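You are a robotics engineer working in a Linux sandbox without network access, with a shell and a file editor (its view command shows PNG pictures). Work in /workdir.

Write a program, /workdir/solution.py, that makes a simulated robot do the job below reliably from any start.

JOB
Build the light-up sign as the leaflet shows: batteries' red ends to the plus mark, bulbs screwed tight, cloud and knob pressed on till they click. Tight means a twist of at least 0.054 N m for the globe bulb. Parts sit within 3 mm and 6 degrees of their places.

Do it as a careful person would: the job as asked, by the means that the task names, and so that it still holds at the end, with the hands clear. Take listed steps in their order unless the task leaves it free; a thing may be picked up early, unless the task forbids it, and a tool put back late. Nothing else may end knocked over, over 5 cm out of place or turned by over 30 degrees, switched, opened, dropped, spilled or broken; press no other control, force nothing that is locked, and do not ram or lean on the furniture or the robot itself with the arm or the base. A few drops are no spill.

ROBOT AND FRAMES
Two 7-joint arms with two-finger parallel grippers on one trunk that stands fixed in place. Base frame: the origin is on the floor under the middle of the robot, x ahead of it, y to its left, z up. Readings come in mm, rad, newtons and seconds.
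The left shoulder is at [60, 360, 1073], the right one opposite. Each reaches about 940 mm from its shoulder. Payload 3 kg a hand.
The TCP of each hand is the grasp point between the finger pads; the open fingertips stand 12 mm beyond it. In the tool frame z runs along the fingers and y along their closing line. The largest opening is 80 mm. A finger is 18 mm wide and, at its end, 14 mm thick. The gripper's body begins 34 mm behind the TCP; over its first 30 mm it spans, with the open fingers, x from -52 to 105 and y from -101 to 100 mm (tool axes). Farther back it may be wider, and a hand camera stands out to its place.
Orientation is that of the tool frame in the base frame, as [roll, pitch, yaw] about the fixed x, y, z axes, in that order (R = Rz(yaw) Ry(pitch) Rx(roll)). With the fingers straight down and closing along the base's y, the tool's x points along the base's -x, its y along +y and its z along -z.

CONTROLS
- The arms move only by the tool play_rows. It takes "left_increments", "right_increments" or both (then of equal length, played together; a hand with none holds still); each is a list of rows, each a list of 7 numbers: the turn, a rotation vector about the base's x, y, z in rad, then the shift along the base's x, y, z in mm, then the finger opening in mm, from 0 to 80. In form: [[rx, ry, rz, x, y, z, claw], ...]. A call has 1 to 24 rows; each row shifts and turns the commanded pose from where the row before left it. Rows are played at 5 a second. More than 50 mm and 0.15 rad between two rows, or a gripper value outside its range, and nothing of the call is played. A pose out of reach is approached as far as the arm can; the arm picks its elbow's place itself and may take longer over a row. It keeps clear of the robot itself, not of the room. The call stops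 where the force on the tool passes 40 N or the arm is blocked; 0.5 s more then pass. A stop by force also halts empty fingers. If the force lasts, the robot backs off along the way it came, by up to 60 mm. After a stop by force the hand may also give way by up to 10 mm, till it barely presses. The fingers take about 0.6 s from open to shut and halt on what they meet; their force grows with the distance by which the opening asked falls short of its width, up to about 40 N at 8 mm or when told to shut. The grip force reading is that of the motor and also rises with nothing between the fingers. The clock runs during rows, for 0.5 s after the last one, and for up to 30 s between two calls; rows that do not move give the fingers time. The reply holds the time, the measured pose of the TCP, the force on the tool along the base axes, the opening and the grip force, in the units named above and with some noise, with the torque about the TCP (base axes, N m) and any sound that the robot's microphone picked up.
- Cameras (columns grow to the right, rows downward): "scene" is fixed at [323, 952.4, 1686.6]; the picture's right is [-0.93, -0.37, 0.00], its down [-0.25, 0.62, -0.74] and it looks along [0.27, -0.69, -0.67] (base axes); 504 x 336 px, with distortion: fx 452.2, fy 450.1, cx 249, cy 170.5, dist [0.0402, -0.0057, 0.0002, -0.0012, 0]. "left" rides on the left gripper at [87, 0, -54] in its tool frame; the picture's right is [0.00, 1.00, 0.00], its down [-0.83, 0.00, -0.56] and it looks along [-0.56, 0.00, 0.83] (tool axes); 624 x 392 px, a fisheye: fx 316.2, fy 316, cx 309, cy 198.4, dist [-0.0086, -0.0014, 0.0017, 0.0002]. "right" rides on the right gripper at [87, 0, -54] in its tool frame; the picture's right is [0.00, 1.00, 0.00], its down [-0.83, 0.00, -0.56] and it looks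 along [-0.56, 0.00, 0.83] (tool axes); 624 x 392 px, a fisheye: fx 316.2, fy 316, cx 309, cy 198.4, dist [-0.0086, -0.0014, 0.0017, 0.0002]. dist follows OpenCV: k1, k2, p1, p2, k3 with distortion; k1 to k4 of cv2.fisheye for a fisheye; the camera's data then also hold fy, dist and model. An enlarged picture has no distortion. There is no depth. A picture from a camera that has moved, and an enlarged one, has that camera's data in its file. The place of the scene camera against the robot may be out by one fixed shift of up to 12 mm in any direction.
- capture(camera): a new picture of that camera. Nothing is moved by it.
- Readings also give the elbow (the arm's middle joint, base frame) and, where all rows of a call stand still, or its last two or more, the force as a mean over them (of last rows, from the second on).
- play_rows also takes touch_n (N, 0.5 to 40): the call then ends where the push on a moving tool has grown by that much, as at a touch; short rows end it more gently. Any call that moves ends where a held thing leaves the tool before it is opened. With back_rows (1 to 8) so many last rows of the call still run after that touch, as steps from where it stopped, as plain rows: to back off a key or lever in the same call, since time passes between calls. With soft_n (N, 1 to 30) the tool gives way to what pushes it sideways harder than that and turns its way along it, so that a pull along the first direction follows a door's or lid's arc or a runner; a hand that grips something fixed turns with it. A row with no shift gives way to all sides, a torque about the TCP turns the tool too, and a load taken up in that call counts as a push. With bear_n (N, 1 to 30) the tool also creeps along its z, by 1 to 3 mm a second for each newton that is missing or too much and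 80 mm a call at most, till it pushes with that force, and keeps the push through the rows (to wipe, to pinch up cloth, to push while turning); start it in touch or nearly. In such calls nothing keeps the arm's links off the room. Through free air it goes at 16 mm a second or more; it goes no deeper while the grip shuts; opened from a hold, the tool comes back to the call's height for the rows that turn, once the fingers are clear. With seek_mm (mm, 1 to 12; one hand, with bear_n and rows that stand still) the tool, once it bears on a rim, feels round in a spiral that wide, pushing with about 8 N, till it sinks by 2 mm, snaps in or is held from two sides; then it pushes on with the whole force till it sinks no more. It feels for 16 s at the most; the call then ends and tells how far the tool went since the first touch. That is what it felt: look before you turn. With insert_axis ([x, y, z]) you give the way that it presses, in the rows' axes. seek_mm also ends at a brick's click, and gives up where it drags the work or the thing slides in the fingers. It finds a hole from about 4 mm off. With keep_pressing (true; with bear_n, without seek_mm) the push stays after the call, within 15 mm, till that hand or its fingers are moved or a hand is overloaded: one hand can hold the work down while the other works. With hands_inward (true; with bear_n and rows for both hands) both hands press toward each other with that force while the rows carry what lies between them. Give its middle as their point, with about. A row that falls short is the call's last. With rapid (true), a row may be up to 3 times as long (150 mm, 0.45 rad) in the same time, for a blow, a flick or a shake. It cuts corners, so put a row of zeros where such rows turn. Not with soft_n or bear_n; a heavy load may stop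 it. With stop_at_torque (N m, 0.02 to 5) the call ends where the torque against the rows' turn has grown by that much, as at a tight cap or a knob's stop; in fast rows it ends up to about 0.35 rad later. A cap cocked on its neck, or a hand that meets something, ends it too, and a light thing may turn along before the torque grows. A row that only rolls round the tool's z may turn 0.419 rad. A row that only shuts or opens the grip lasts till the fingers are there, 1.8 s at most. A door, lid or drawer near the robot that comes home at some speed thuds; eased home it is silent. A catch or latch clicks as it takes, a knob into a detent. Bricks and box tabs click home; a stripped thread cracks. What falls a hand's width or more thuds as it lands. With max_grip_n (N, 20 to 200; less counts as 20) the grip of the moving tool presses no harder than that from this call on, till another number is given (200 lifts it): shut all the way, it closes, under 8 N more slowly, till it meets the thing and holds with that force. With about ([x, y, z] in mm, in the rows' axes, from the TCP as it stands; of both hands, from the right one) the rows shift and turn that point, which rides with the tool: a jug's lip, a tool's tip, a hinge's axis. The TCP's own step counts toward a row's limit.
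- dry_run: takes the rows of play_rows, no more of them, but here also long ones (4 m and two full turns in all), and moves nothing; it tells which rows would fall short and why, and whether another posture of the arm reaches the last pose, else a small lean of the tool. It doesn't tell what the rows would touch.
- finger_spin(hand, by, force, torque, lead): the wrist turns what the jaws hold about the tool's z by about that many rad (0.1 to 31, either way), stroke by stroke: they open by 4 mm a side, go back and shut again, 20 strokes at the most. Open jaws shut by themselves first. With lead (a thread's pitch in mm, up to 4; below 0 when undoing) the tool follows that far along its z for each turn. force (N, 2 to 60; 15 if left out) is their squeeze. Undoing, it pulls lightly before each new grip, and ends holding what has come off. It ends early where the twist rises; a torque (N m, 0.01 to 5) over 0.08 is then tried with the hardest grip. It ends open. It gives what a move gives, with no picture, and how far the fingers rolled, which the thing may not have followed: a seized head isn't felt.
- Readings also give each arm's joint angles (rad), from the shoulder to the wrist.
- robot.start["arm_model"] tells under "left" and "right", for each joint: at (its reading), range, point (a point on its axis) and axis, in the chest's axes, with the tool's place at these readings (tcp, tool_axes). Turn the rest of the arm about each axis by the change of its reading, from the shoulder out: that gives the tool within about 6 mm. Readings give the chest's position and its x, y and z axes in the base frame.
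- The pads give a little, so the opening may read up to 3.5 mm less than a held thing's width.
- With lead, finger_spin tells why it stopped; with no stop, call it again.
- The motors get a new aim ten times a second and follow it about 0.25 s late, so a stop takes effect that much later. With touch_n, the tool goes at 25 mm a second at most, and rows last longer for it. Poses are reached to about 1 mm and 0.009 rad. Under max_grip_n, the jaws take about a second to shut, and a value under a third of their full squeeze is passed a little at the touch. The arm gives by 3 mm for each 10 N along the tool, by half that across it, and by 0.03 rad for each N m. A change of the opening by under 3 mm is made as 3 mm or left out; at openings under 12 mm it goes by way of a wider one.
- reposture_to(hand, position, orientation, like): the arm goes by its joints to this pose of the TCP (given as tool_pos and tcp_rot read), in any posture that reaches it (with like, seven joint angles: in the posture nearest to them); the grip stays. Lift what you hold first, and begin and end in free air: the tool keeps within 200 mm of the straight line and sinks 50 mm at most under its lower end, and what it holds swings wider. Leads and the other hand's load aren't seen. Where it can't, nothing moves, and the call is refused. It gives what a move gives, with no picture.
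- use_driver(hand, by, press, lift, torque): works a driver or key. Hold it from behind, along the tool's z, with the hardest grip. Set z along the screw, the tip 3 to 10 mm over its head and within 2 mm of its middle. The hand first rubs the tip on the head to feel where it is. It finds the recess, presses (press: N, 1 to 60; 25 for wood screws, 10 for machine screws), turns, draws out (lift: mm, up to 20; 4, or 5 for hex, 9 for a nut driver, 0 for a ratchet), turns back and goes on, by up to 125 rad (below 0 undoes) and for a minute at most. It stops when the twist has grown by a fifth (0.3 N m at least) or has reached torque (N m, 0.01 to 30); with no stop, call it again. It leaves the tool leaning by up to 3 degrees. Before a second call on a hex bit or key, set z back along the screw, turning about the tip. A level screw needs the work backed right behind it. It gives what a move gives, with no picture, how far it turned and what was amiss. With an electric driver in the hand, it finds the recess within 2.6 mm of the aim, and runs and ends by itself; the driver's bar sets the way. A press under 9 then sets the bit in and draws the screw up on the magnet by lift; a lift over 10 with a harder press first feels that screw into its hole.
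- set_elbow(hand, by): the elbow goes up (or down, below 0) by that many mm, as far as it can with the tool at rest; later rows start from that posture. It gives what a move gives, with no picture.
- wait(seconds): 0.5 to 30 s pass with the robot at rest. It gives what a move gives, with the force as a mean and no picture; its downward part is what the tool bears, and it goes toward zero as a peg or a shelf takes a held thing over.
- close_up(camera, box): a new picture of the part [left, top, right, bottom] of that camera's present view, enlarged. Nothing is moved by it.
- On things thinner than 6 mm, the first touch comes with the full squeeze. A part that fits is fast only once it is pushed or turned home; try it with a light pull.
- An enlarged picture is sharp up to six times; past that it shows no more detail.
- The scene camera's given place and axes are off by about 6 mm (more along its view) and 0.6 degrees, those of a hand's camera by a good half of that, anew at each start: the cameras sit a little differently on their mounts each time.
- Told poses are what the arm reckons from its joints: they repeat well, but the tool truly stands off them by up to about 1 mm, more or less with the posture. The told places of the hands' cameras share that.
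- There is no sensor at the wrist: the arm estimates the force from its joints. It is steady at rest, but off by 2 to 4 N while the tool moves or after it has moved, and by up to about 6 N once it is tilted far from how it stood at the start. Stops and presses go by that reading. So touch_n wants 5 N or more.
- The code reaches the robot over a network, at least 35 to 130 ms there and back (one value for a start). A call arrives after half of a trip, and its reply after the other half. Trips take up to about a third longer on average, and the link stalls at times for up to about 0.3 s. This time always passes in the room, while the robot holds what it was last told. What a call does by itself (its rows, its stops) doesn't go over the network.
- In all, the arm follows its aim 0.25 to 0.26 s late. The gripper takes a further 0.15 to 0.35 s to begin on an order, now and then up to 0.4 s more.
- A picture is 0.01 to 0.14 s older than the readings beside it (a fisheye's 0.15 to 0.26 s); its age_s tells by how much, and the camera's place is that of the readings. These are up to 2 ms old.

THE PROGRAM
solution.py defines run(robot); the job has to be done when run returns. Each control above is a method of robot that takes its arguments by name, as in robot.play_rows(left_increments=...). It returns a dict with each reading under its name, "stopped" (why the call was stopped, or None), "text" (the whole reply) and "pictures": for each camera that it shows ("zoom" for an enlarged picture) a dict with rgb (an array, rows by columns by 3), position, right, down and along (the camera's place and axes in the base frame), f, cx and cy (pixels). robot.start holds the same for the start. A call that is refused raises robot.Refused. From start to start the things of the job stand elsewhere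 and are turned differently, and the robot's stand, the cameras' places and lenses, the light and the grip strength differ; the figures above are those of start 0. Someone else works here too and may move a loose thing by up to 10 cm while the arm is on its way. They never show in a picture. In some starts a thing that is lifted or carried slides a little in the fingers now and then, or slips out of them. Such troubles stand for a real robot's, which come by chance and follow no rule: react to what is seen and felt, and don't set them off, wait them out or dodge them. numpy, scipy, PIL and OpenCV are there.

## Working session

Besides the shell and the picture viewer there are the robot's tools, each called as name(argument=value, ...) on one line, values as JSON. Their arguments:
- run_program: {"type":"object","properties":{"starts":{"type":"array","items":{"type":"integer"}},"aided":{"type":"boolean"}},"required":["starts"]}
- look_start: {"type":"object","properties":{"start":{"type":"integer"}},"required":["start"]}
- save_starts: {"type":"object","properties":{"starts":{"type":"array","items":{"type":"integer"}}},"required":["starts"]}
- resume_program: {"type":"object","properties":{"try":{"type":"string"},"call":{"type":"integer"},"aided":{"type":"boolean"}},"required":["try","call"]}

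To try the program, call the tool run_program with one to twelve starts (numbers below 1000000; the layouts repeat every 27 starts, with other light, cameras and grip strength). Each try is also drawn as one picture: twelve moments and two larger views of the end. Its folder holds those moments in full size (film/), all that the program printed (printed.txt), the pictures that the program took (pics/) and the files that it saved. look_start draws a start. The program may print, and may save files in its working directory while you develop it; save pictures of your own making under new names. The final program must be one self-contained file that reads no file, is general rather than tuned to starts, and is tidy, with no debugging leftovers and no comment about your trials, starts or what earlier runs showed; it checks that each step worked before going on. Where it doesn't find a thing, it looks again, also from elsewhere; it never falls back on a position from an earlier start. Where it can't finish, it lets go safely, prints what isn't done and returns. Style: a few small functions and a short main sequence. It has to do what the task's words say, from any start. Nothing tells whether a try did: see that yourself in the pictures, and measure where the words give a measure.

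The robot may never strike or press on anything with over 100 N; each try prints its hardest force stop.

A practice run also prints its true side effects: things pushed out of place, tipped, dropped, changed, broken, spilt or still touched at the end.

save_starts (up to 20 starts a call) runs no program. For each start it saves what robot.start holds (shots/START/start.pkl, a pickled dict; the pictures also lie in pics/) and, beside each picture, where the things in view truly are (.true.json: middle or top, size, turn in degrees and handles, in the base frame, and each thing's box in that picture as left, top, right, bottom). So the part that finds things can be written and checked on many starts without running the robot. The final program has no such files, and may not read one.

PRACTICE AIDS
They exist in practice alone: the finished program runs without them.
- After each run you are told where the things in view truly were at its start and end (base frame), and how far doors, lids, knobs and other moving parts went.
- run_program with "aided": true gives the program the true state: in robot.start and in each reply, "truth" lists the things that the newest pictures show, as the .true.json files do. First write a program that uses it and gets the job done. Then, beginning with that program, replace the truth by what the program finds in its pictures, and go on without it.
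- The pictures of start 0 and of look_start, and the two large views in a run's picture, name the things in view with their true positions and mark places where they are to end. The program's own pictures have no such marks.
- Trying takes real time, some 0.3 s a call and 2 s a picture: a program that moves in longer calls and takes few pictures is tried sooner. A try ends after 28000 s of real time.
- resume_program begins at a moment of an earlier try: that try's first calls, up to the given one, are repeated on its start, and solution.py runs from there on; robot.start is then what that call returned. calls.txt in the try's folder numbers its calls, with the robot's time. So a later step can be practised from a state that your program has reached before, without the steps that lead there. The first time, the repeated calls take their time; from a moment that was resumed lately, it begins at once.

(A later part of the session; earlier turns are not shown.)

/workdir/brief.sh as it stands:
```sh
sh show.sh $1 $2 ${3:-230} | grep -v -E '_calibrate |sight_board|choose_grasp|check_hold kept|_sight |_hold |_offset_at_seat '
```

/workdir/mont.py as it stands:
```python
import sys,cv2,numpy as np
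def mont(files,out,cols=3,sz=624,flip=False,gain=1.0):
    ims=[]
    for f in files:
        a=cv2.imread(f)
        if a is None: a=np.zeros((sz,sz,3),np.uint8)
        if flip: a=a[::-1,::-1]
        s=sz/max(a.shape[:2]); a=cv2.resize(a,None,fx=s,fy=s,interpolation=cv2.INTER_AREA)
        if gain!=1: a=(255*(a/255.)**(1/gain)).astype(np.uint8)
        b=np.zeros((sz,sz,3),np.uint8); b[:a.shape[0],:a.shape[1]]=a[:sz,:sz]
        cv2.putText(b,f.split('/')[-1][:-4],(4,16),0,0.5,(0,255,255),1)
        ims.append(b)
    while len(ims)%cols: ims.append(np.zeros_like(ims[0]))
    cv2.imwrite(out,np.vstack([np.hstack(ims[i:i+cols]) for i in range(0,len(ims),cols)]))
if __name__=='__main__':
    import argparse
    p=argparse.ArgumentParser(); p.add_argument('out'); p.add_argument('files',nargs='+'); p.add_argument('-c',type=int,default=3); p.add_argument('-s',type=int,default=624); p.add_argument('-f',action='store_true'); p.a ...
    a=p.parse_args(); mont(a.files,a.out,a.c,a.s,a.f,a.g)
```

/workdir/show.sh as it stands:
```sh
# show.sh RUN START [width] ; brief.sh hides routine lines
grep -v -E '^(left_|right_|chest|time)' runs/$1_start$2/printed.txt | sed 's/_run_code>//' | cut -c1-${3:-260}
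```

```bash
cd /workdir && for s in 5 9; do echo "=== $s"; sh brief.sh 013 $s 200 | grep -v -E 'fingers rolled: (1[45]|0.035)'; done
```

```text
=== 5
5.1 survey board(790 79 -85) holder(810 -132 85) rest(604 114 108) star(824 348 55) cloud(616 225 -67) moon(643 362 -104) knob(594 41 -0) battery(584 108 -71) [7.7s]
29.8 calibrate (array([-2.44, -5.55,  0.56, -0.01, -0.03,  0.32]), np.float64(739.5436655028889)) [0.8s]
36.2 survey board(784 77 -85) holder(802 -133 85) rest(598 112 108) star(819 343 54) cloud(611 222 -68) moon(640 361 -105) knob(589 39 0) battery(578 106 -71) [6.3s]
51.9 pick battery hold (0.2 -0.1 -9.9 | 0.0 -0.1 -0.1) op 9.0 [0.5s]
   63.8 insert>feel>move (754.5 -11.5 788.9 | -0.1 1.4 -84.7) F[ 2.2  0.4 -0.5] op 9.0: stopped in row 11 (left hand): TOUCH
   65.5 insert>feel>move (754.4 -11.6 788.8 | -0.1 1.7 -84.9) F[ 1.3  0.9 -0.6] op 9.0: stopped in row 5 (left hand): TOUCH
   73.8 fit_part>insert (755.0 -13.8 774.8 | 0.3 2.4 -83.6) F[ 0.3 -0.2 -0.2] op 9.0: the left tool went since the first touch: [0.3, -2.3, -13.8] / stopped in row 3 (left hand): it sank and bears aga
75.0 insert battery at (-0.3 0.3 2.6 | 0.3 2.3 1.2) [0.4s]
78.4 offset_at_seat 1.94 [0.3s]
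   86.3 fit_part>press (754.8 -12.5 780.4 | 0.6 -0.0 -85.3) F[-1.   2.6  9.8] op 0.0: heard: snap
86.3 press z 12.9 F [-1.0, 2.6, 9.8] [0.0s]
91.8 survey board(784 77 -85) holder(802 -133 85) rest(598 112 108) star(820 343 54) cloud(611 222 -68) moon(641 361 -104) knob(589 39 0) battery(618 119 -71) [4.0s]
105.2 pick battery hold (0.1 0.0 -9.1 | -0.2 -0.2 0.1) op 9.0 [0.5s]
123.3 insert battery at (0.3 -1.0 6.0 | -0.1 -0.2 -0.1) [0.3s]
126.7 offset_at_seat 0.54 [0.3s]
   134.6 fit_part>press (731.9 -15.2 780.4 | 0.3 -0.0 -84.9) F[-3.7  2.9 12.7] op 0.0: heard: snap
134.6 press z 12.9 F [-3.7, 2.9, 12.7] [0.0s]
140.1 survey board(785 77 -85) holder(802 -133 85) rest(599 113 108) star(819 343 54) cloud(611 222 -68) moon(639 358 -103) knob(589 39 0) [2.3s]
152.6 pick cloud hold (4.5 0.9 -16.8 | 0.1 -0.1 1.0) op 50.2 [0.5s]
169.4 insert cloud at (-0.2 -1.0 0.4 | -0.0 0.0 -0.1) [0.4s]
172.6 offset_at_seat 0.99 [0.2s]
   184.4 fit_part>press (744.6 -15.4 796.5 | -0.1 -0.0 -85.1) F[-2.3  2.5 24.8] op 0.0: heard: snap
184.4 press z 12.7 F [-2.3, 2.5, 24.8] [0.0s]
189.9 survey board(785 77 -85) holder(802 -133 85) rest(600 113 108) star(820 343 54) moon(639 359 -103) knob(589 39 0) [2.6s]
189.9 best_stand board (784.9 77.0 739.5 | 0.0 0.0 -84.9) -> (736.9 127.0 739.5 | 0.0 0.0 -84.9) cost 3.0 [0.1s]
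213.7 survey board(738 125 -86) holder(802 -133 85) rest(600 113 108) star(820 343 54) moon(640 361 -104) knob(589 39 0) [2.9s]
226.2 pick moon hold (0.5 -14.2 -17.7 | -0.3 0.0 -90.8) op 22.9 [0.3s]
   238.8 insert>feel>move (792.6 77.2 778.5 | -0.2 -0.1 4.9) F[2.3 2.  1.4] op 22.9: stopped in row 10 (left hand): TOUCH
   240.8 insert>feel>move (792.1 77.2 778.9 | -0.2 -0.3 4.4) F[4.3 2.1 2.1] op 22.9: stopped in row 7 (left hand): TOUCH
   243.7 fit_part>insert (793.0 76.8 771.3 | -0.2 -0.2 4.4) F[2.2 0.6 1.2] op 22.9: the left tool went since the first touch: [0.7, -0.3, -7.7] / stopped in row 3 (left hand): it sank and bears again,
244.9 insert moon at (0.9 -0.4 0.0 | -0.1 -0.2 -0.5) [0.3s]
248.3 offset_at_seat 0.75 [0.2s]
251.8 survey board(737 125 -86) holder(802 -133 85) rest(600 112 108) star(820 343 54) knob(589 39 0) [2.6s]
263.9 pick star hold (-0.1 -0.1 -21.9 | -0.0 -0.0 125.9) op 24.1 [0.3s]
282.5 insert star at (-0.6 0.2 0.3 | 0.2 -0.2 0.1) [0.3s]
285.9 offset_at_seat 0.87 [0.2s]
289.6 survey board(737 125 -86) holder(802 -133 85) rest(600 112 108) knob(589 39 0) [2.0s]
289.6 best_stand board (737.0 125.1 739.5 | 0.0 0.0 -86.0) -> (737.0 195.1 739.5 | 0.0 0.0 -86.0) cost 0.0 [0.2s]
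312.9 survey board(736 195 -86) holder(802 -133 85) rest(600 112 108) knob(589 39 0) [0.4s]
312.9 best_stand bulb holder (802.3 -132.9 739.5 | 0.0 0.0 84.7) -> (632.3 -22.9 739.5 | 0.0 0.0 84.7) cost 0.0 [0.1s]
353.5 survey board(736 195 -86) holder(636 -19 85) rest(600 113 108) knob(589 40 -0) [1.9s]
364.2 pick bulb hold (0.2 -0.1 -3.8 | 0.1 0.1 164.6) op 22.9 [0.3s]
381.9 insert bulb at (0.5 0.6 3.4 | -0.1 -0.1 0.1) [0.3s]
385.1 offset_at_seat 0.08 [0.2s]
477.2 offset_at_seat 0.15 [0.2s]
482.0 survey board(736 194 -86) holder(636 -19 85) rest(600 112 108) knob(589 39 -0) [1.8s]
493.1 pick bulb hold (-0.3 -0.1 -4.8 | 0.1 -0.1 165.2) op 22.9 [0.3s]
505.7 insert bulb at (0.1 -0.2 4.1 | 0.0 -0.1 -0.1) [0.2s]
508.9 offset_at_seat 0.14 [0.1s]
605.0 offset_at_seat 0.14 [0.2s]
609.6 survey board(734 195 -86) holder(636 -19 85) rest(599 112 108) knob(589 39 0) [1.7s]
621.1 pick bulb hold (-0.2 -0.4 -4.3 | -0.0 0.1 150.2) op 23.5 [0.3s]
   636.9 insert>feel>move (743.8 208.3 793.5 | -0.1 -0.0 -55.7) F[ 1.5  1.1 -0.4] op 23.5: stopped in row 10 (left hand): TOUCH
638.2 insert bulb at (0.2 0.2 4.6 | -0.1 0.1 -0.3) [0.3s]
641.4 offset_at_seat 0.07 [0.2s]
738.9 offset_at_seat 0.09 [0.2s]
743.7 survey board(735 195 -86) holder(635 -19 85) rest(600 112 108) knob(589 39 -0) [1.7s]
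754.0 pick bulb hold (-1.1 -0.1 -4.0 | -0.1 -0.0 150.2) op 23.5 [0.3s]
768.0 insert bulb at (0.1 0.0 4.7 | 0.2 -0.1 -0.1) [0.2s]
771.1 offset_at_seat 0.11 [0.2s]
868.7 offset_at_seat 0.25 [0.2s]
873.4 survey board(735 195 -85) holder(635 -19 85) rest(600 112 108) knob(589 39 0) [2.0s]
884.3 pick bulb hold (-0.7 -0.2 -4.9 | 0.0 0.0 149.8) op 23.2 [0.4s]
899.7 insert bulb at (0.2 0.4 3.3 | 0.1 0.1 -0.3) [0.3s]
902.9 offset_at_seat 0.71 [0.2s]
   994.1 fit_part>screw (685.8 221.3 787.1 | -0.4 0.1 -121.5) F[ 1.5  0.2 -1.2] op 37.4: fingers rolled: 0.314 / strokes: 2 / stopped: the twist at the wrist rose to the torque asked for
997.3 offset_at_seat 1.10 [0.3s]
1002.6 survey board(734 194 -85) holder(631 -18 85) rest(600 112 108) knob(589 39 0) [0.5s]
1012.9 pick knob hold (0.8 -0.1 -18.2 | 0.1 -0.0 75.0) op 22.6 [0.3s]
   1026.6 insert>feel>move (795.8 86.8 784.8 | -0.3 0.1 -70.2) F[2.  1.  1.8] op 22.6: stopped in row 10 (left hand): TOUCH
   1028.3 insert>feel>move (795.7 86.8 784.8 | 0.2 -0.0 -70.2) F[ 2.  -0.8  1.3] op 22.6: stopped in row 5 (left hand): TOUCH
   1031.2 fit_part>insert (795.3 86.8 775.9 | 0.3 -0.8 -70.1) F[0.3 0.2 1.1] op 22.6: the left tool went since the first touch: [-0.5, 0.3, -8.8] / stopped in row 3 (left hand): it sank and bears agai
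1032.5 insert knob at (-0.3 -0.4 0.8 | -0.6 -0.5 0.1) [0.3s]
1035.8 offset_at_seat 0.17 [0.2s]
   1047.9 fit_part>press (796.0 86.4 786.6 | 0.7 -0.2 -85.1) F[-0.5  0.4 23.8] op 0.0: heard: snap
1047.9 press z 12.8 F [-0.5, 0.4, 23.8] [0.0s]
1053.2 survey board(734 194 -85) holder(631 -18 85) rest(600 112 108) [0.4s]
1053.2 best_stand bulb holder (631.3 -18.2 739.5 | 0.0 0.0 84.8) -> (801.4 -127.5 739.5 | 0.0 0.0 84.8) cost 0.4 [0.0s]
1090.9 survey board(734 194 -85) holder(803 -123 85) rest(600 112 108) [0.4s]
1093.2 survey board(734 195 -85) holder(803 -123 85) rest(600 112 108) [0.4s]
1093.2 best_stand board (733.7 194.7 739.5 | 0.0 0.0 -85.3) -> (780.4 76.8 739.5 | 0.0 0.0 -84.6) cost 2.8 [0.0s]
   1102.9 slide_back>slide>grip (690.6 106.2 786.7 | -0.4 -0.2 -85.7) F[ 0.6 -1.   0. ] op 49.9: heard: pop
   1105.9 slide>feel>move (708.9 61.5 788.4 | -0.3 -0.2 -84.8) F[ 3.8 -3.4  1.7] op 49.9: stopped in row 12 (left hand): TOUCH
1119.7 survey board(780 77 -84) holder(803 -123 85) rest(600 112 108) [0.4s]
=== 9
5.1 survey board(776 61 -89) holder(701 -167 91) rest(626 84 105) star(809 315 65) cloud(608 177 -91) moon(617 262 -122) knob(572 16 1) battery(606 79 -75) [6.7s]
28.2 calibrate (array([-0.53, -2.46,  0.7 ,  0.17,  0.56,  0.13]), np.float64(740.5202732789159)) [0.8s]
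34.5 survey board(771 66 -89) rest(623 88 106) star(805 318 65) cloud(604 180 -91) moon(613 264 -121) knob(569 20 1) battery(603 83 -75) [6.0s]
49.9 pick battery hold (-0.4 0.1 -9.1 | -0.2 0.2 0.1) op 9.0 [0.5s]
   62.4 insert>feel>move (735.0 -19.8 788.9 | 0.1 0.8 -89.6) F[-0.5 -0.5  0.9] op 9.0: stopped in row 11 (left hand): TOUCH
   64.7 insert>feel>move (734.6 -20.4 787.5 | 0.1 0.8 -89.5) F[-0.6 -0.7  0.8] op 9.0: stopped in row 8 (left hand): TOUCH
   66.5 insert>feel>move (734.8 -20.3 787.5 | 0.1 0.8 -89.5) F[-1.  -0.3  1.7] op 9.0: stopped in row 6 (left hand): TOUCH
   74.6 fit_part>insert (734.2 -22.6 776.5 | 0.1 1.4 -87.9) F[-0.3  1.1  1.9] op 9.4: the left tool went since the first touch: [-0.9, -1.9, -10.9] / stopped in row 3 (left hand): it sank and bears ag
75.8 insert battery at (0.1 -0.4 4.0 | -0.1 1.6 1.6) [0.4s]
79.1 offset_at_seat 1.57 [0.3s]
   86.8 fit_part>press (736.3 -20.9 781.2 | -0.0 -0.1 -89.3) F[-0.9  2.8  7.7] op 0.0: heard: snap
86.8 press z 12.7 F [-0.9, 2.8, 7.7] [0.0s]
92.2 survey board(771 66 -89) rest(622 88 106) star(805 318 65) cloud(604 180 -91) moon(613 265 -116) knob(569 20 1) battery(643 95 -75) holder(698 -159 91) [3.3s]
104.9 pick battery hold (0.8 -0.1 -9.5 | 0.1 -0.0 0.3) op 9.0 [0.5s]
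122.6 insert battery at (0.3 0.1 5.6 | 0.2 -0.0 -0.1) [0.3s]
126.2 offset_at_seat 0.40 [0.3s]
   133.9 fit_part>press (713.5 -21.2 780.4 | 0.4 -0.0 -89.5) F[ 0.1  2.  10.1] op 0.0: heard: snap
133.9 press z 11.9 F [0.1, 2.0, 10.1] [0.0s]
139.5 survey board(773 67 -89) rest(623 89 106) star(805 319 65) cloud(604 180 -91) moon(613 265 -122) knob(569 20 1) holder(698 -159 91) [2.3s]
152.7 pick cloud hold (4.5 1.3 -17.3 | 0.3 -0.3 1.0) op 50.0 [0.5s]
165.6 insert cloud at (0.3 -0.1 1.1 | -0.3 0.0 -0.0) [0.4s]
168.7 offset_at_seat 1.15 [0.2s]
   180.3 fit_part>press (724.8 -20.5 796.2 | 0.3 -0.2 -89.4) F[-0.8  0.2 23.1] op 0.0: heard: snap
180.3 press z 11.4 F [-0.8, 0.2, 23.1] [0.0s]
185.6 survey board(773 67 -89) rest(623 89 106) star(805 318 65) moon(613 264 -120) knob(568 21 1) holder(698 -159 91) [2.5s]
185.6 best_stand board (772.8 66.8 740.5 | 0.0 0.0 -89.1) -> (766.8 96.8 740.5 | 0.0 0.0 -99.1) cost 31.3 [0.2s]
210.1 survey board(766 96 -99) rest(624 89 106) star(805 318 65) moon(613 265 -122) knob(568 21 1) holder(698 -159 91) [2.2s]
226.1 pick moon hold (2.0 14.2 -16.9 | -12.0 0.1 90.1) op 23.0 [0.4s]
240.9 insert moon at (-0.1 -0.0 -0.2 | 0.1 -0.3 0.2) [0.3s]
244.2 offset_at_seat 0.41 [0.2s]
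251.8 survey board(766 96 -99) rest(624 88 106) star(805 318 64) knob(568 21 1) holder(698 -159 91) [2.2s]
263.3 pick star hold (0.4 -0.4 -21.8 | -0.3 0.1 125.7) op 24.1 [0.3s]
281.6 insert star at (-0.3 -0.5 1.0 | -0.1 -0.3 0.2) [0.3s]
285.0 offset_at_seat 0.43 [0.2s]
289.0 survey board(766 96 -99) rest(624 89 106) knob(568 21 1) holder(697 -159 91) [1.7s]
289.0 best_stand board (766.0 96.2 740.5 | 0.0 0.0 -99.3) -> (772.0 186.2 740.5 | 0.0 0.0 -94.3) cost 20.2 [0.3s]
314.4 survey board(772 187 -95) rest(624 89 106) knob(568 21 1) holder(697 -159 91) [1.8s]
314.4 best_stand bulb holder (697.5 -159.1 740.5 | 0.0 0.0 91.4) -> (657.5 -39.1 740.5 | 0.0 0.0 111.4) cost 0.0 [0.1s]
349.1 survey board(771 186 -95) rest(623 89 106) knob(568 21 1) holder(658 -41 111) [0.4s]
358.4 pick bulb hold (-0.4 -0.1 -3.3 | 0.1 0.1 -164.6) op 23.0 [0.3s]
373.9 insert bulb at (-0.2 0.3 4.3 | -0.0 -0.2 -0.0) [0.3s]
377.1 offset_at_seat 0.08 [0.2s]
467.7 offset_at_seat 0.07 [0.2s]
472.4 survey board(771 186 -95) rest(623 88 106) knob(568 21 1) holder(657 -41 111) [0.3s]
472.4 best_stand board (770.7 186.3 740.5 | 0.0 0.0 -94.9) -> (776.7 266.3 740.5 | 0.0 0.0 -94.9) cost 0.0 [0.1s]
495.6 survey board(778 266 -96) rest(623 89 105) knob(568 21 1) holder(658 -41 111) [0.4s]
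505.0 pick bulb hold (-0.7 -0.1 -3.7 | 0.1 0.2 -165.0) op 23.0 [0.3s]
522.9 insert bulb at (-0.7 -0.4 5.6 | -0.1 0.1 -0.0) [0.2s]
526.7 offset_at_seat 0.30 [0.1s]
622.9 offset_at_seat 0.13 [0.2s]
627.9 survey board(778 265 -96) rest(624 89 106) knob(568 21 1) holder(658 -41 111) [0.4s]
637.1 pick bulb hold (-0.7 0.0 -3.0 | -0.1 0.1 -164.7) op 23.0 [0.3s]
654.1 insert bulb at (-0.1 0.1 4.4 | 0.1 0.1 -0.2) [0.3s]
657.1 offset_at_seat 0.14 [0.2s]
750.9 offset_at_seat 0.19 [0.2s]
755.7 survey board(778 264 -96) rest(623 89 106) knob(568 21 1) holder(658 -40 111) [0.3s]
764.9 pick bulb hold (-1.3 -0.3 -4.1 | 0.0 -0.3 -164.8) op 23.0 [0.3s]
777.8 insert bulb at (0.0 -0.5 4.4 | 0.4 -0.2 -0.2) [0.2s]
780.9 offset_at_seat 0.01 [0.2s]
872.6 offset_at_seat 0.12 [0.2s]
877.2 survey board(778 265 -96) rest(623 89 106) knob(568 21 1) holder(657 -40 111) [0.4s]
886.5 pick bulb hold (0.0 0.1 -5.2 | -0.2 0.4 -165.0) op 22.7 [0.4s]
899.1 insert bulb at (0.7 -0.2 4.9 | -0.0 -0.1 -0.1) [0.3s]
902.2 offset_at_seat 0.56 [0.2s]
996.7 offset_at_seat 0.42 [0.2s]
1001.4 survey board(777 265 -96) rest(623 89 106) knob(568 21 1) holder(657 -40 111) [0.5s]
trouble: the knob is not well in the fingers
1016.8 survey board(777 265 -96) rest(623 89 106) knob(628 -5 1) holder(658 -40 111) [1.1s]
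1027.3 pick knob hold (-0.6 -0.1 -18.6 | -0.1 0.0 74.6) op 22.7 [0.3s]
   1043.3 insert>feel>move (819.7 146.8 785.7 | -0.0 -0.1 -50.5) F[-0.7  0.8  0. ] op 22.7: stopped in row 11 (left hand): TOUCH
1046.9 insert knob at (-0.7 0.9 1.5 | 0.2 -0.0 0.3) [0.3s]
1050.2 offset_at_seat 0.57 [0.2s]
   1058.1 fit_part>press (819.6 146.7 786.4 | 0.4 -0.3 -96.1) F[ 0.5 -0.1 11.4] op 0.0: heard: snap
1058.1 press z 11.6 F [0.5, -0.1, 11.4] [0.0s]
1063.6 survey board(777 265 -96) rest(623 88 105) holder(657 -41 111) [0.5s]
1063.6 best_stand bulb holder (657.3 -40.7 740.5 | 0.0 0.0 111.2) -> (695.8 -160.6 740.5 | 0.0 0.0 91.4) cost 0.0 [0.0s]
1099.3 survey board(777 265 -96) rest(623 88 106) holder(697 -163 92) [2.1s]
1103.1 survey board(777 265 -96) rest(623 88 106) holder(697 -163 92) [1.9s]
1103.1 best_stand board (776.9 264.7 740.5 | 0.0 0.0 -95.7) -> (771.0 65.4 740.5 | 0.0 0.0 -90.5) cost 0.3 [0.0s]
1133.3 survey board(771 65 -91) rest(623 89 106) holder(697 -163 92) [2.1s]
```

```bash
cd /workdir && for s in 11 12; do echo "=== $s"; sh brief.sh 013 $s 200 | grep -v -E 'fingers rolled: (1[45]|0.035)' | grep -v -E '^[0-9.]+ survey' ; done; grep -h rolled runs/013*/printed.txt | sed 's/.*fingers rolled: //' | cut -c1-22 | paste - - | sort | column -c 200
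```

```text
=== 11
28.7 calibrate (array([ 0.87, -0.21, -3.65, -0.04, -0.32,  0.29]), np.float64(741.0792353182138)) [0.7s]
34.9 best_stand board (793.5 58.9 741.1 | 0.0 0.0 -85.2) -> (781.5 68.9 741.1 | 0.0 0.0 -85.2) cost 0.0 [0.1s]
78.1 pick battery hold (0.3 0.2 -9.9 | 0.2 0.1 -0.1) op 8.8 [0.4s]
95.2 insert battery at (-0.1 0.2 5.6 | -0.2 -0.1 -0.1) [0.3s]
98.3 offset_at_seat 0.39 [0.3s]
   106.0 fit_part>press (754.6 -19.7 781.8 | 0.4 0.3 -85.9) F[-0.1  1.1 11.8] op 0.0: heard: snap
106.0 press z 12.7 F [-0.1, 1.1, 11.8] [0.0s]
122.5 pick battery hold (0.8 -0.2 -9.4 | 0.3 -0.2 -0.2) op 8.8 [0.4s]
141.0 insert battery at (0.7 -0.3 5.3 | -0.2 0.1 0.0) [0.3s]
144.1 offset_at_seat 0.20 [0.3s]
   151.7 fit_part>press (731.9 -21.2 781.6 | 0.5 0.1 -85.4) F[-2.2 -0.5 12.7] op 0.0: heard: snap
151.7 press z 12.5 F [-2.2, -0.5, 12.7] [0.0s]
169.3 pick cloud hold (3.0 1.0 -16.7 | -0.3 0.3 -1.4) op 49.9 [0.5s]
187.0 insert cloud at (-0.5 0.3 1.3 | -0.2 0.1 -0.5) [0.4s]
189.9 offset_at_seat 0.68 [0.2s]
   201.4 fit_part>press (743.4 -21.6 797.5 | 0.2 -0.0 -85.4) F[-0.4 -0.2 22.8] op 0.0: heard: snap
201.4 press z 12.1 F [-0.4, -0.2, 22.8] [0.0s]
206.4 best_stand board (783.4 69.3 741.1 | 0.0 0.0 -85.2) -> (753.4 109.3 741.1 | 0.0 0.0 -85.2) cost 24.3 [0.2s]
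   220.3 slide>feel>move (713.2 20.1 789.1 | 0.1 -0.1 -85.6) F[ 3.  -2.4 -0.7] op 50.2: heard: pop
245.7 pick moon hold (1.6 13.9 -16.9 | -12.1 -0.5 87.3) op 23.1 [0.4s]
263.6 insert moon at (0.4 0.6 0.2 | 0.0 -0.1 -0.3) [0.3s]
266.8 offset_at_seat 0.51 [0.2s]
284.8 pick star hold (1.4 -0.7 -23.2 | 0.4 0.2 89.8) op 24.2 [0.3s]
302.9 insert star at (0.1 -0.2 -1.3 | -0.2 0.1 -0.4) [0.3s]
306.1 offset_at_seat 0.34 [0.2s]
309.1 best_stand board (756.7 106.9 741.1 | 0.0 0.0 -87.2) -> (762.7 176.9 741.1 | 0.0 0.0 -92.2) cost 18.2 [0.4s]
333.6 best_stand bulb holder (786.8 -146.4 741.1 | 0.0 0.0 89.3) -> (646.8 -26.4 741.1 | 0.0 0.0 99.3) cost 0.0 [0.1s]
382.8 pick bulb hold (-0.3 0.0 -3.8 | -0.3 0.3 -179.8) op 23.4 [0.3s]
396.1 insert bulb at (-0.0 -0.4 3.3 | -0.1 -0.1 0.1) [0.3s]
399.0 offset_at_seat 0.10 [0.2s]
493.7 offset_at_seat 0.06 [0.2s]
498.2 best_stand board (762.8 173.4 741.1 | 0.0 0.0 -93.4) -> (762.8 243.4 741.1 | 0.0 0.0 -93.4) cost 0.0 [0.2s]
532.1 pick bulb hold (-0.8 -0.2 -3.2 | -0.1 0.2 179.9) op 23.4 [0.3s]
548.7 insert bulb at (-0.3 -0.5 4.7 | 0.0 -0.4 -0.1) [0.2s]
551.7 offset_at_seat 0.11 [0.1s]
   643.8 fit_part>screw (787.8 346.3 787.3 | -0.3 0.2 -111.8) F[-0.2  1.6  0.2] op 37.2: fingers rolled: 0.297 / strokes: 2 / stopped: the twist at the wrist rose to the torque asked for
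646.7 offset_at_seat 0.15 [0.2s]
661.3 pick bulb hold (-0.1 0.0 -4.3 | -0.2 -0.1 165.2) op 22.9 [0.3s]
   673.0 insert>feel>move (778.3 252.0 795.1 | -0.5 -0.3 -51.7) F[-0.2  2.1 -1.3] op 22.9: stopped in row 10 (left hand): TOUCH
674.4 insert bulb at (-0.4 -0.1 4.5 | 0.2 0.4 -0.2) [0.2s]
677.4 offset_at_seat 0.08 [0.2s]
   767.2 fit_part>screw (777.1 251.2 790.1 | -0.4 0.3 -117.8) F[ 0.7 -0.8 -1.4] op 36.7: fingers rolled: 0.209 / strokes: 2 / stopped: the twist at the wrist rose to the torque asked for
770.1 offset_at_seat 0.11 [0.2s]
785.3 pick bulb hold (0.5 -0.1 -4.0 | -0.1 -0.0 165.0) op 22.9 [0.3s]
801.8 insert bulb at (-0.1 -0.0 5.3 | 0.1 0.0 -0.4) [0.3s]
804.8 offset_at_seat 0.07 [0.2s]
   897.0 fit_part>screw (727.0 334.2 788.0 | -0.5 -0.4 -111.2) F[ 2.  -0.3 -0.4] op 36.1: fingers rolled: 0.052 / strokes: 2 / stopped: the twist at the wrist rose to the torque asked for
900.0 offset_at_seat 0.16 [0.2s]
914.9 pick bulb hold (0.1 -0.0 -2.8 | -0.0 0.1 165.4) op 22.9 [0.4s]
926.8 insert bulb at (0.5 -0.2 4.3 | 0.2 -0.2 0.1) [0.3s]
929.7 offset_at_seat 0.87 [0.2s]
1023.8 offset_at_seat 0.25 [0.2s]
1038.2 pick knob hold (-0.2 -0.3 -18.4 | 0.3 -0.0 74.9) op 22.4 [0.3s]
   1053.6 insert>feel>move (805.2 123.9 786.4 | 0.0 -0.1 -50.4) F[-1.7  0.   0. ] op 22.4: stopped in row 11 (left hand): TOUCH
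1057.2 insert knob at (-0.2 0.1 1.6 | -0.2 0.4 -0.3) [0.3s]
1060.3 offset_at_seat 0.42 [0.2s]
   1068.1 fit_part>press (805.9 123.7 787.8 | -0.1 -0.6 -96.0) F[-4.1  2.3 11. ] op 0.0: heard: snap
1068.1 press z 12.4 F [-4.1, 2.3, 11.0] [0.0s]
1073.4 best_stand bulb holder (643.8 -20.0 741.1 | 0.0 0.0 99.3) -> (785.2 -140.3 741.1 | 0.0 0.0 89.0) cost 0.0 [0.0s]
1115.5 best_stand board (762.4 239.3 741.1 | 0.0 0.0 -95.6) -> (799.4 56.7 741.1 | 0.0 0.0 -89.7) cost 4.3 [0.0s]
=== 12
26.9 calibrate (array([ 1.74, -0.48, -0.02,  0.12,  0.38, -0.18]), np.float64(740.0352541418448)) [0.8s]
33.1 best_stand board (805.3 78.2 740.0 | 0.0 0.0 -93.9) -> (799.3 78.2 740.0 | 0.0 0.0 -93.9) cost 0.0 [0.1s]
68.3 pick battery hold (0.6 0.2 -10.3 | 0.1 -0.1 0.4) op 8.9 [0.4s]
85.2 insert battery at (0.4 0.2 5.9 | 0.1 0.3 -0.1) [0.3s]
88.2 offset_at_seat 0.60 [0.3s]
   95.7 fit_part>press (759.0 -6.4 779.7 | 0.1 -0.4 -94.7) F[-0.6  2.  11.8] op 0.0: heard: snap
95.7 press z 11.7 F [-0.6, 2.0, 11.8] [0.0s]
113.8 pick battery hold (1.3 -0.0 -10.1 | 0.1 -0.1 0.2) op 8.9 [0.4s]
130.3 insert battery at (0.0 -0.4 5.5 | 0.0 0.2 0.0) [0.3s]
133.4 offset_at_seat 0.64 [0.2s]
   140.8 fit_part>press (735.7 -2.7 779.7 | -0.8 0.4 -94.0) F[-0.5  1.2 11.8] op 0.0: heard: snap
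140.8 press z 11.7 F [-0.5, 1.2, 11.8] [0.0s]
157.5 pick cloud hold (4.3 1.1 -17.0 | -0.1 -0.0 -0.1) op 50.0 [0.5s]
172.6 insert cloud at (0.1 0.3 0.7 | -0.0 -0.0 -0.0) [0.4s]
175.5 offset_at_seat 0.90 [0.2s]
   186.8 fit_part>press (747.1 -4.7 795.8 | 0.1 -0.1 -94.5) F[-2.5  0.6 24.2] op 0.0: heard: snap
186.8 press z 11.5 F [-2.5, 0.6, 24.2] [0.0s]
191.8 best_stand board (802.6 78.9 740.0 | 0.0 0.0 -94.1) -> (730.6 108.9 740.0 | 0.0 0.0 -94.1) cost 0.0 [0.1s]
224.1 pick moon hold (0.3 -13.7 -17.4 | -0.2 -0.1 -88.2) op 22.9 [0.3s]
239.5 insert moon at (-0.1 -0.2 0.4 | -0.3 -0.1 -0.0) [0.3s]
242.6 offset_at_seat 0.42 [0.2s]
256.6 pick star hold (0.3 -0.0 -23.3 | 0.1 0.2 54.0) op 24.0 [0.3s]
274.2 insert star at (1.0 -0.3 0.2 | 0.0 0.1 0.2) [0.3s]
277.2 offset_at_seat 0.18 [0.2s]
281.0 best_stand board (732.9 107.4 740.0 | 0.0 0.0 -95.8) -> (738.9 157.4 740.0 | 0.0 0.0 -95.8) cost 0.0 [0.2s]
301.9 best_stand bulb holder (743.1 -113.9 740.0 | 0.0 0.0 88.6) -> (633.1 -33.9 740.0 | 0.0 0.0 88.6) cost 0.0 [0.1s]
348.4 pick bulb hold (1.0 0.0 -4.4 | 0.1 0.0 165.2) op 22.8 [0.3s]
361.3 insert bulb at (-0.3 0.2 9.4 | -0.1 0.5 0.1) [0.3s]
364.2 offset_at_seat 0.12 [0.2s]
458.8 offset_at_seat 0.03 [0.2s]
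474.5 pick bulb hold (-0.3 0.2 -4.5 | -0.1 0.1 165.2) op 22.8 [0.3s]
490.2 insert bulb at (0.2 -0.7 4.5 | 0.1 -0.2 0.0) [0.2s]
493.2 offset_at_seat 0.06 [0.2s]
585.8 offset_at_seat 0.09 [0.2s]
600.4 pick bulb hold (0.1 -0.3 -4.6 | 0.2 -0.1 164.8) op 22.8 [0.3s]
615.7 insert bulb at (0.2 0.2 4.3 | -0.1 -0.0 0.1) [0.3s]
618.5 offset_at_seat 0.06 [0.2s]
   710.2 fit_part>screw (752.2 169.9 789.2 | -0.1 0.2 -119.2) F[ 0.8 -0.5  1.1] op 36.5: fingers rolled: 0.209 / strokes: 2 / stopped: the twist at the wrist rose to the torque asked for
713.2 offset_at_seat 0.20 [0.2s]
727.6 pick bulb hold (-0.3 0.0 -4.1 | -0.0 0.2 164.9) op 22.8 [0.3s]
744.9 insert bulb at (0.2 0.4 4.7 | 0.0 0.1 0.1) [0.2s]
747.8 offset_at_seat 0.11 [0.1s]
840.1 offset_at_seat 0.20 [0.2s]
857.0 pick bulb hold (0.7 -0.4 -4.4 | 7.2 7.2 -134.9) op 22.8 [0.4s]
873.6 insert bulb at (0.4 0.0 4.6 | -0.2 -0.1 0.3) [0.3s]
876.5 offset_at_seat 2.97 [0.2s]
trouble: the bulb does not sit in its place
trouble: the bulb is not where it was
trouble: the bulb is not where it was
not done: bulb
896.1 best_stand bulb holder (631.8 -31.9 740.0 | 0.0 0.0 88.8) -> (742.2 -111.6 740.0 | 0.0 0.0 88.8) cost 0.0 [0.0s]
934.9 best_stand board (739.5 159.4 740.0 | 0.0 0.0 -96.3) -> (806.2 79.7 740.0 | 0.0 0.0 -94.4) cost 0.0 [0.0s]
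   950.0 slide>feel>move (750.5 1.9 788.0 | -0.3 0.2 -94.0) F[-2.8  3.2  2.9] op 50.2: heard: popbash: column: command not found
```

```bash
cd /workdir && grep -h -B2 -E 'check_hold (SLID|kept)' runs/01[23]*/printed.txt | grep -v '^--' | paste - - - | awk '{print}' | sed -E 's/^[0-9.]+ pick //; s/op [0-9.]+ \[[0-9.]+s\]//; s/fit_part>insert>check_hold//; s/\([0-9]+\.[0-9] -?[0-9.]+ 8[0-9.]+ \|[^)]*\)//; s/\[[0-9.]+s\]//' | sort -s -k1,1 | cut -c1-200; python3 mont.py /tmp/m.png runs/013_start3/{007,010,011,012}_*.jpg runs/013_start0/007_*.jpg runs/013_start9/007_*.jpg -c 3 -s 620
```

```text
battery hold (0.4 0.0 -8.5 | 0.2 0.0 -0.2) 	   010_hold  0.86  d (1.0 0.1 -1.1 | -0.1 -0.8 0.2)	54.5 check_hold kept 
battery hold (0.5 0.1 -10.5 | -0.1 0.2 0.3) 	   016_hold  0.81  d (1.0 0.0 -0.8 | -0.4 -1.2 -0.3)	97.8 check_hold kept 
battery hold (0.6 0.1 -9.2 | 0.1 -0.0 0.1) 	   012_hold  0.91  d (0.7 -0.2 -0.5 | -0.2 -0.5 -0.1)	87.7 check_hold kept 
battery hold (0.9 0.1 -10.4 | -0.0 0.0 0.2) 	   018_hold  0.85  d (0.8 -0.1 -0.8 | -0.1 -0.9 -0.3)	130.8 check_hold kept 
battery hold (0.3 0.2 -9.9 | 0.2 0.1 -0.1) 	   012_hold  0.83  d (1.3 -0.6 -0.9 | 0.1 -1.2 -0.2)	82.5 check_hold kept 
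battery hold (0.8 -0.2 -9.4 | 0.3 -0.2 -0.2) 	   018_hold  0.88  d (1.0 0.1 -0.7 | 0.1 -1.2 -0.0)	127.2 check_hold kept 
battery hold (0.6 0.2 -10.3 | 0.1 -0.1 0.4) 	   012_hold  0.80  d (0.5 0.0 -0.3 | -0.1 -0.8 -0.4)	72.8 check_hold kept 
battery hold (1.3 -0.0 -10.1 | 0.1 -0.1 0.2) 	   018_hold  0.84  d (0.6 0.2 -0.8 | -0.2 -1.1 -0.2)	117.9 check_hold kept 
battery hold (0.3 0.1 -10.5 | -0.1 0.0 0.2) 	   012_hold  0.80  d (1.8 0.3 -1.0 | 0.0 -1.2 -0.4)	85.9 check_hold SLID (1.8 0.3 -1.0 | 0.0 -1.2 -0.4) 
battery hold (1.5 0.4 -9.9 | 0.0 -0.0 0.0) 	   018_hold  0.83  d (0.7 0.0 -0.7 | -0.1 -1.0 0.0)	138.2 check_hold kept 
battery hold (0.2 -0.1 -9.9 | 0.0 -0.1 -0.1) 	   010_hold  0.80  d (2.1 -0.0 -1.2 | 0.0 -1.3 0.0)	56.7 check_hold SLID (2.1 -0.0 -1.2 | 0.0 -1.3 0.0) 
battery hold (0.1 0.0 -9.1 | -0.2 -0.2 0.1) 	   016_hold  0.81  d (0.7 0.2 -0.3 | 0.1 -1.0 -0.1)	109.8 check_hold kept 
battery hold (-0.4 0.1 -9.1 | -0.2 0.2 0.1) 	   010_hold  0.82  d (1.9 0.0 -1.0 | 0.2 -1.0 -0.1)	54.4 check_hold SLID (1.9 0.0 -1.0 | 0.2 -1.0 -0.1) 
battery hold (0.8 -0.1 -9.5 | 0.1 -0.0 0.3) 	   016_hold  0.85  d (1.0 0.2 -0.4 | 0.2 -1.1 -0.2)	109.2 check_hold kept 
bulb hold (0.0 -0.0 -3.7 | -0.0 -0.0 165.4) 	   046_hold  0.76  d (-0.6 0.2 0.8 | -0.6 6.0 0.0)	336.8 check_hold SLID (0.6 -0.0 0.8 | 2.1 -5.7 -0.0) 
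bulb hold (1.2 -0.1 -4.4 | 0.1 -0.3 165.0) 	   053_hold  0.78  d (-0.7 0.4 0.5 | -0.4 6.3 -0.0)	464.0 check_hold SLID (0.8 -0.2 0.5 | 2.0 -6.0 -0.0) 
bulb hold (1.7 0.5 -3.6 | -0.1 0.1 165.2) 	   060_hold  0.78  d (-0.7 -0.4 0.8 | -0.2 6.9 0.0)	588.6 check_hold SLID (0.5 0.5 0.8 | 1.9 -6.6 -0.0) 
bulb hold (1.1 0.2 -3.8 | -0.3 -0.1 165.0) 	   069_hold  0.80  d (-1.3 0.1 0.7 | -0.2 6.2 -0.0)	725.7 check_hold SLID (1.3 0.3 0.7 | 1.8 -5.9 -0.0) 
bulb hold (1.6 -0.2 -4.6 | 0.1 -0.1 165.3) 	   076_hold  0.76  d (-1.6 0.1 1.1 | -0.4 6.0 -0.0)	852.3 check_hold SLID (1.6 0.3 1.1 | 1.9 -5.7 0.0) 
bulb hold (-0.3 0.0 -3.8 | -0.3 0.3 -179.8) 	   048_hold  0.98  d (0.9 -0.2 -0.7 | -0.1 0.2 -0.0)	388.0 check_hold kept 
bulb hold (-0.8 -0.2 -3.2 | -0.1 0.2 179.9) 	   057_hold  0.99  d (0.6 0.2 -0.9 | -0.1 0.8 -0.0)	537.4 check_hold kept 
bulb hold (-0.1 0.0 -4.3 | -0.2 -0.1 165.2) 	   064_hold  0.94  d (0.7 -0.1 -0.6 | -0.1 0.9 0.0)	666.0 check_hold kept 
bulb hold (0.5 -0.1 -4.0 | -0.1 -0.0 165.0) 	   071_hold  0.92  d (0.3 0.2 -0.7 | -0.0 0.6 -0.0)	790.1 check_hold kept 
bulb hold (0.1 -0.0 -2.8 | -0.0 0.1 165.4) 	   078_hold  0.92  d (0.1 0.0 -0.6 | -0.1 0.5 -0.0)	919.4 check_hold kept 
bulb hold (1.0 0.0 -4.4 | 0.1 0.0 165.2) 	   049_hold  0.91  d (-0.4 -0.1 -5.3 | -0.1 0.5 -0.0)	353.4 check_hold SLID (0.4 0.2 -5.3 | 0.2 -0.4 0.0) 
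bulb hold (-0.3 0.2 -4.5 | -0.1 0.1 165.2) 	   056_hold  0.89  d (0.5 -0.2 -0.8 | 0.0 0.8 -0.0)	479.3 check_hold kept 
bulb hold (0.1 -0.3 -4.6 | 0.2 -0.1 164.8) 	   063_hold  0.95  d (0.6 -0.2 -0.3 | -0.3 0.9 0.0)	604.5 check_hold kept 
bulb hold (-0.3 0.0 -4.1 | -0.0 0.2 164.9) 	   070_hold  0.90  d (-0.1 0.0 -0.3 | 0.2 0.2 -0.0)	733.8 check_hold kept 
bulb hold (0.7 -0.4 -4.4 | 7.2 7.2 -134.9) 	   077_hold  0.88  d (0.3 0.3 -0.4 | -0.2 0.6 0.0)	862.2 check_hold kept 
bulb hold (-1.0 0.2 -4.1 | 0.0 -0.1 -149.9) 	   051_hold  0.98  d (0.8 -0.3 -0.6 | -0.3 0.3 -0.0)	413.9 check_hold kept 
bulb hold (0.2 -0.1 -3.8 | 0.1 0.1 164.6) 	   046_hold  0.89  d (0.9 0.2 -0.8 | -0.4 0.2 -0.0)	369.8 check_hold kept 
bulb hold (-0.3 -0.1 -4.8 | 0.1 -0.1 165.2) 	   053_hold  0.91  d (0.6 -0.1 -0.7 | -0.2 0.5 0.0)	498.2 check_hold kept 
bulb hold (-0.2 -0.4 -4.3 | -0.0 0.1 150.2) 	   060_hold  0.93  d (1.2 0.3 -0.6 | -0.1 1.6 0.0)	625.9 check_hold kept 
bulb hold (-1.1 -0.1 -4.0 | -0.1 -0.0 150.2) 	   067_hold  0.94  d (0.7 0.0 -0.3 | -0.0 0.7 -0.0)	760.6 check_hold kept 
bulb hold (-0.7 -0.2 -4.9 | 0.0 0.0 149.8) 	   074_hold  0.95  d (1.2 0.0 -0.5 | -0.1 0.3 0.0)	889.5 check_hold kept 
bulb hold (-0.4 -0.1 -3.3 | 0.1 0.1 -164.6) 	   046_hold  0.93  d (0.7 0.0 -0.1 | -0.6 0.2 -0.0)	363.8 check_hold kept 
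bulb hold (-0.7 -0.1 -3.7 | 0.1 0.2 -165.0) 	   055_hold  0.89  d (0.8 0.1 -0.4 | 0.1 0.8 0.0)	510.7 check_hold kept 
bulb hold (-0.7 0.0 -3.0 | -0.1 0.1 -164.7) 	   062_hold  0.91  d (0.8 -0.1 -0.5 | -0.2 0.9 0.0)	642.2 check_hold kept 
bulb hold (-1.3 -0.3 -4.1 | 0.0 -0.3 -164.8) 	   069_hold  0.92  d (0.3 0.2 -0.5 | -0.3 0.2 0.0)	770.1 check_hold kept 
bulb hold (0.0 0.1 -5.2 | -0.2 0.4 -165.0) 	   076_hold  0.93  d (0.5 -0.1 0.1 | -0.2 0.5 -0.0)	891.4 check_hold kept 
cloud hold (4.1 1.4 -17.3 | -0.4 -0.1 0.1) 	   022_hold  0.77  d (0.3 -0.0 -0.1 | -0.2 -0.0 0.0)	147.8 check_hold kept 
cloud hold (3.3 1.1 -17.6 | -0.1 -0.1 0.2) 	   024_hold  0.75  d (0.5 0.2 -0.1 | 0.1 0.1 -0.3)	174.3 check_hold kept 
cloud hold (3.0 1.0 -16.7 | -0.3 0.3 -1.4) 	   024_hold  0.79  d (0.2 -0.2 -0.3 | -0.1 -0.1 0.0)	174.0 check_hold kept 
cloud hold (4.3 1.1 -17.0 | -0.1 -0.0 -0.1) 	   024_hold  0.74  d (-0.3 -0.1 0.1 | -0.2 0.1 -0.2)	162.1 check_hold kept 
cloud hold (4.1 1.1 -17.0 | -0.3 -0.1 0.4) 	   027_hold  0.74  d (0.2 -0.2 -0.0 | -0.2 0.0 0.1)	208.2 check_hold kept 
cloud hold (4.5 0.9 -16.8 | 0.1 -0.1 1.0) 	   022_hold  0.73  d (-0.3 0.3 0.1 | 0.1 0.1 0.0)	157.6 check_hold kept 
cloud hold (4.5 1.3 -17.3 | 0.3 -0.3 1.0) 	   022_hold  0.79  d (-0.1 0.1 0.1 | -0.2 0.2 0.1)	157.4 check_hold kept 
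knob hold (-0.3 0.0 -18.5 | 0.1 0.3 90.1) 	   083_hold  0.89  d (-0.2 0.1 -0.2 | -0.0 1.2 0.0)	983.8 check_hold kept 
knob hold (-0.2 -0.3 -18.4 | 0.3 -0.0 74.9) 	   085_hold  0.93  d (0.5 0.4 -0.7 | -0.5 0.9 -0.0)	1042.8 check_hold kept 
knob hold (0.8 -0.1 -18.2 | 0.1 -0.0 75.0) 	   081_hold  0.90  d (0.8 0.2 -1.0 | 0.6 0.8 0.0)	1017.8 check_hold kept 
knob hold (-0.6 -0.1 -18.6 | -0.1 0.0 74.6) 	   086_hold  0.92  d (0.8 0.3 -0.6 | 0.2 0.6 0.0)	1032.2 check_hold kept 
moon hold (0.3 -13.7 -18.0 | 0.2 0.1 -89.8) 	   030_hold  0.80  d (1.0 -0.1 -3.4 | -0.1 -0.7 1.8)	212.9 check_hold SLID (0.1 1.0 -3.4 | 0.7 -0.1 1.8) 
moon hold (1.8 14.0 -17.0 | -12.0 -0.2 89.7) 	   032_hold  0.82  d (-0.2 -0.4 -0.1 | 0.3 0.5 -1.7)	246.4 check_hold kept 
moon hold (1.6 13.9 -16.9 | -12.1 -0.5 87.3) 	   032_hold  0.84  d (-0.2 -0.2 -0.3 | 0.0 0.2 -1.9)	251.1 check_hold kept 
moon hold (0.3 -13.7 -17.4 | -0.2 -0.1 -88.2) 	   032_hold  0.77  d (1.2 -0.6 -0.8 | 0.3 -1.0 0.3)	228.9 check_hold kept 
moon hold (1.5 14.3 -17.0 | -11.8 -0.2 89.4) 	   035_hold  0.80  d (0.2 -0.4 -0.3 | 0.8 0.3 -1.4)	285.2 check_hold kept 
moon hold (0.5 -14.2 -17.7 | -0.3 0.0 -90.8) 	   030_hold  0.74  d (1.8 0.4 -1.3 | 0.3 -0.2 0.3)	231.6 check_hold SLID (-0.4 1.8 -1.3 | 0.2 0.3 0.3) 
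moon hold (2.0 14.2 -16.9 | -12.0 0.1 90.1) 	   030_hold  0.80  d (0.1 -0.3 0.2 | 0.7 0.7 -1.4)	231.1 check_hold kept 
star hold (-0.5 0.0 -22.3 | -0.1 0.4 89.9) 	   036_hold  0.68  d (-0.5 -0.6 -0.1 | -0.4 0.4 -0.3)	247.6 check_hold SLID (-0.6 0.5 -0.1 | 0.4 0.4 -0.3) 
star hold (1.0 -0.4 -23.0 | -0.1 0.2 125.7) 	   038_hold  0.71  d (-0.2 -0.1 -1.5 | 0.0 0.2 0.2)	282.5 check_hold SLID (0.0 0.2 -1.5 | 0.1 -0.1 0.2) 
star hold (1.4 -0.7 -23.2 | 0.4 0.2 89.8) 	   038_hold  0.67  d (-0.3 -0.1 0.2 | -0.3 0.2 -0.2)	289.1 check_hold kept 
star hold (0.3 -0.0 -23.3 | 0.1 0.2 54.0) 	   038_hold  0.74  d (-0.6 -0.4 -0.3 | 0.1 0.1 0.0)	261.0 check_hold SLID (-0.6 0.2 -0.3 | 0.1 -0.0 0.0) 
star hold (0.5 0.1 -22.5 | 0.2 0.1 53.9) 	   041_hold  0.67  d (-0.6 -0.3 -1.2 | -0.1 -0.0 -0.4)	324.4 check_hold SLID (-0.6 0.3 -1.2 | -0.1 0.0 -0.4) 
star hold (-0.1 -0.1 -21.9 | -0.0 -0.0 125.9) 	   036_hold  0.68  d (0.3 -0.1 -0.9 | -0.1 -0.0 -0.2)	268.6 check_hold kept 
star hold (0.4 -0.4 -21.8 | -0.3 0.1 125.7) 	   036_hold  0.66  d (-0.3 0.1 -0.7 | 0.1 -0.0 -0.2)	267.7 check_hold SLID (0.2 0.2 -0.7 | -0.1 -0.1 -0.2) 
```

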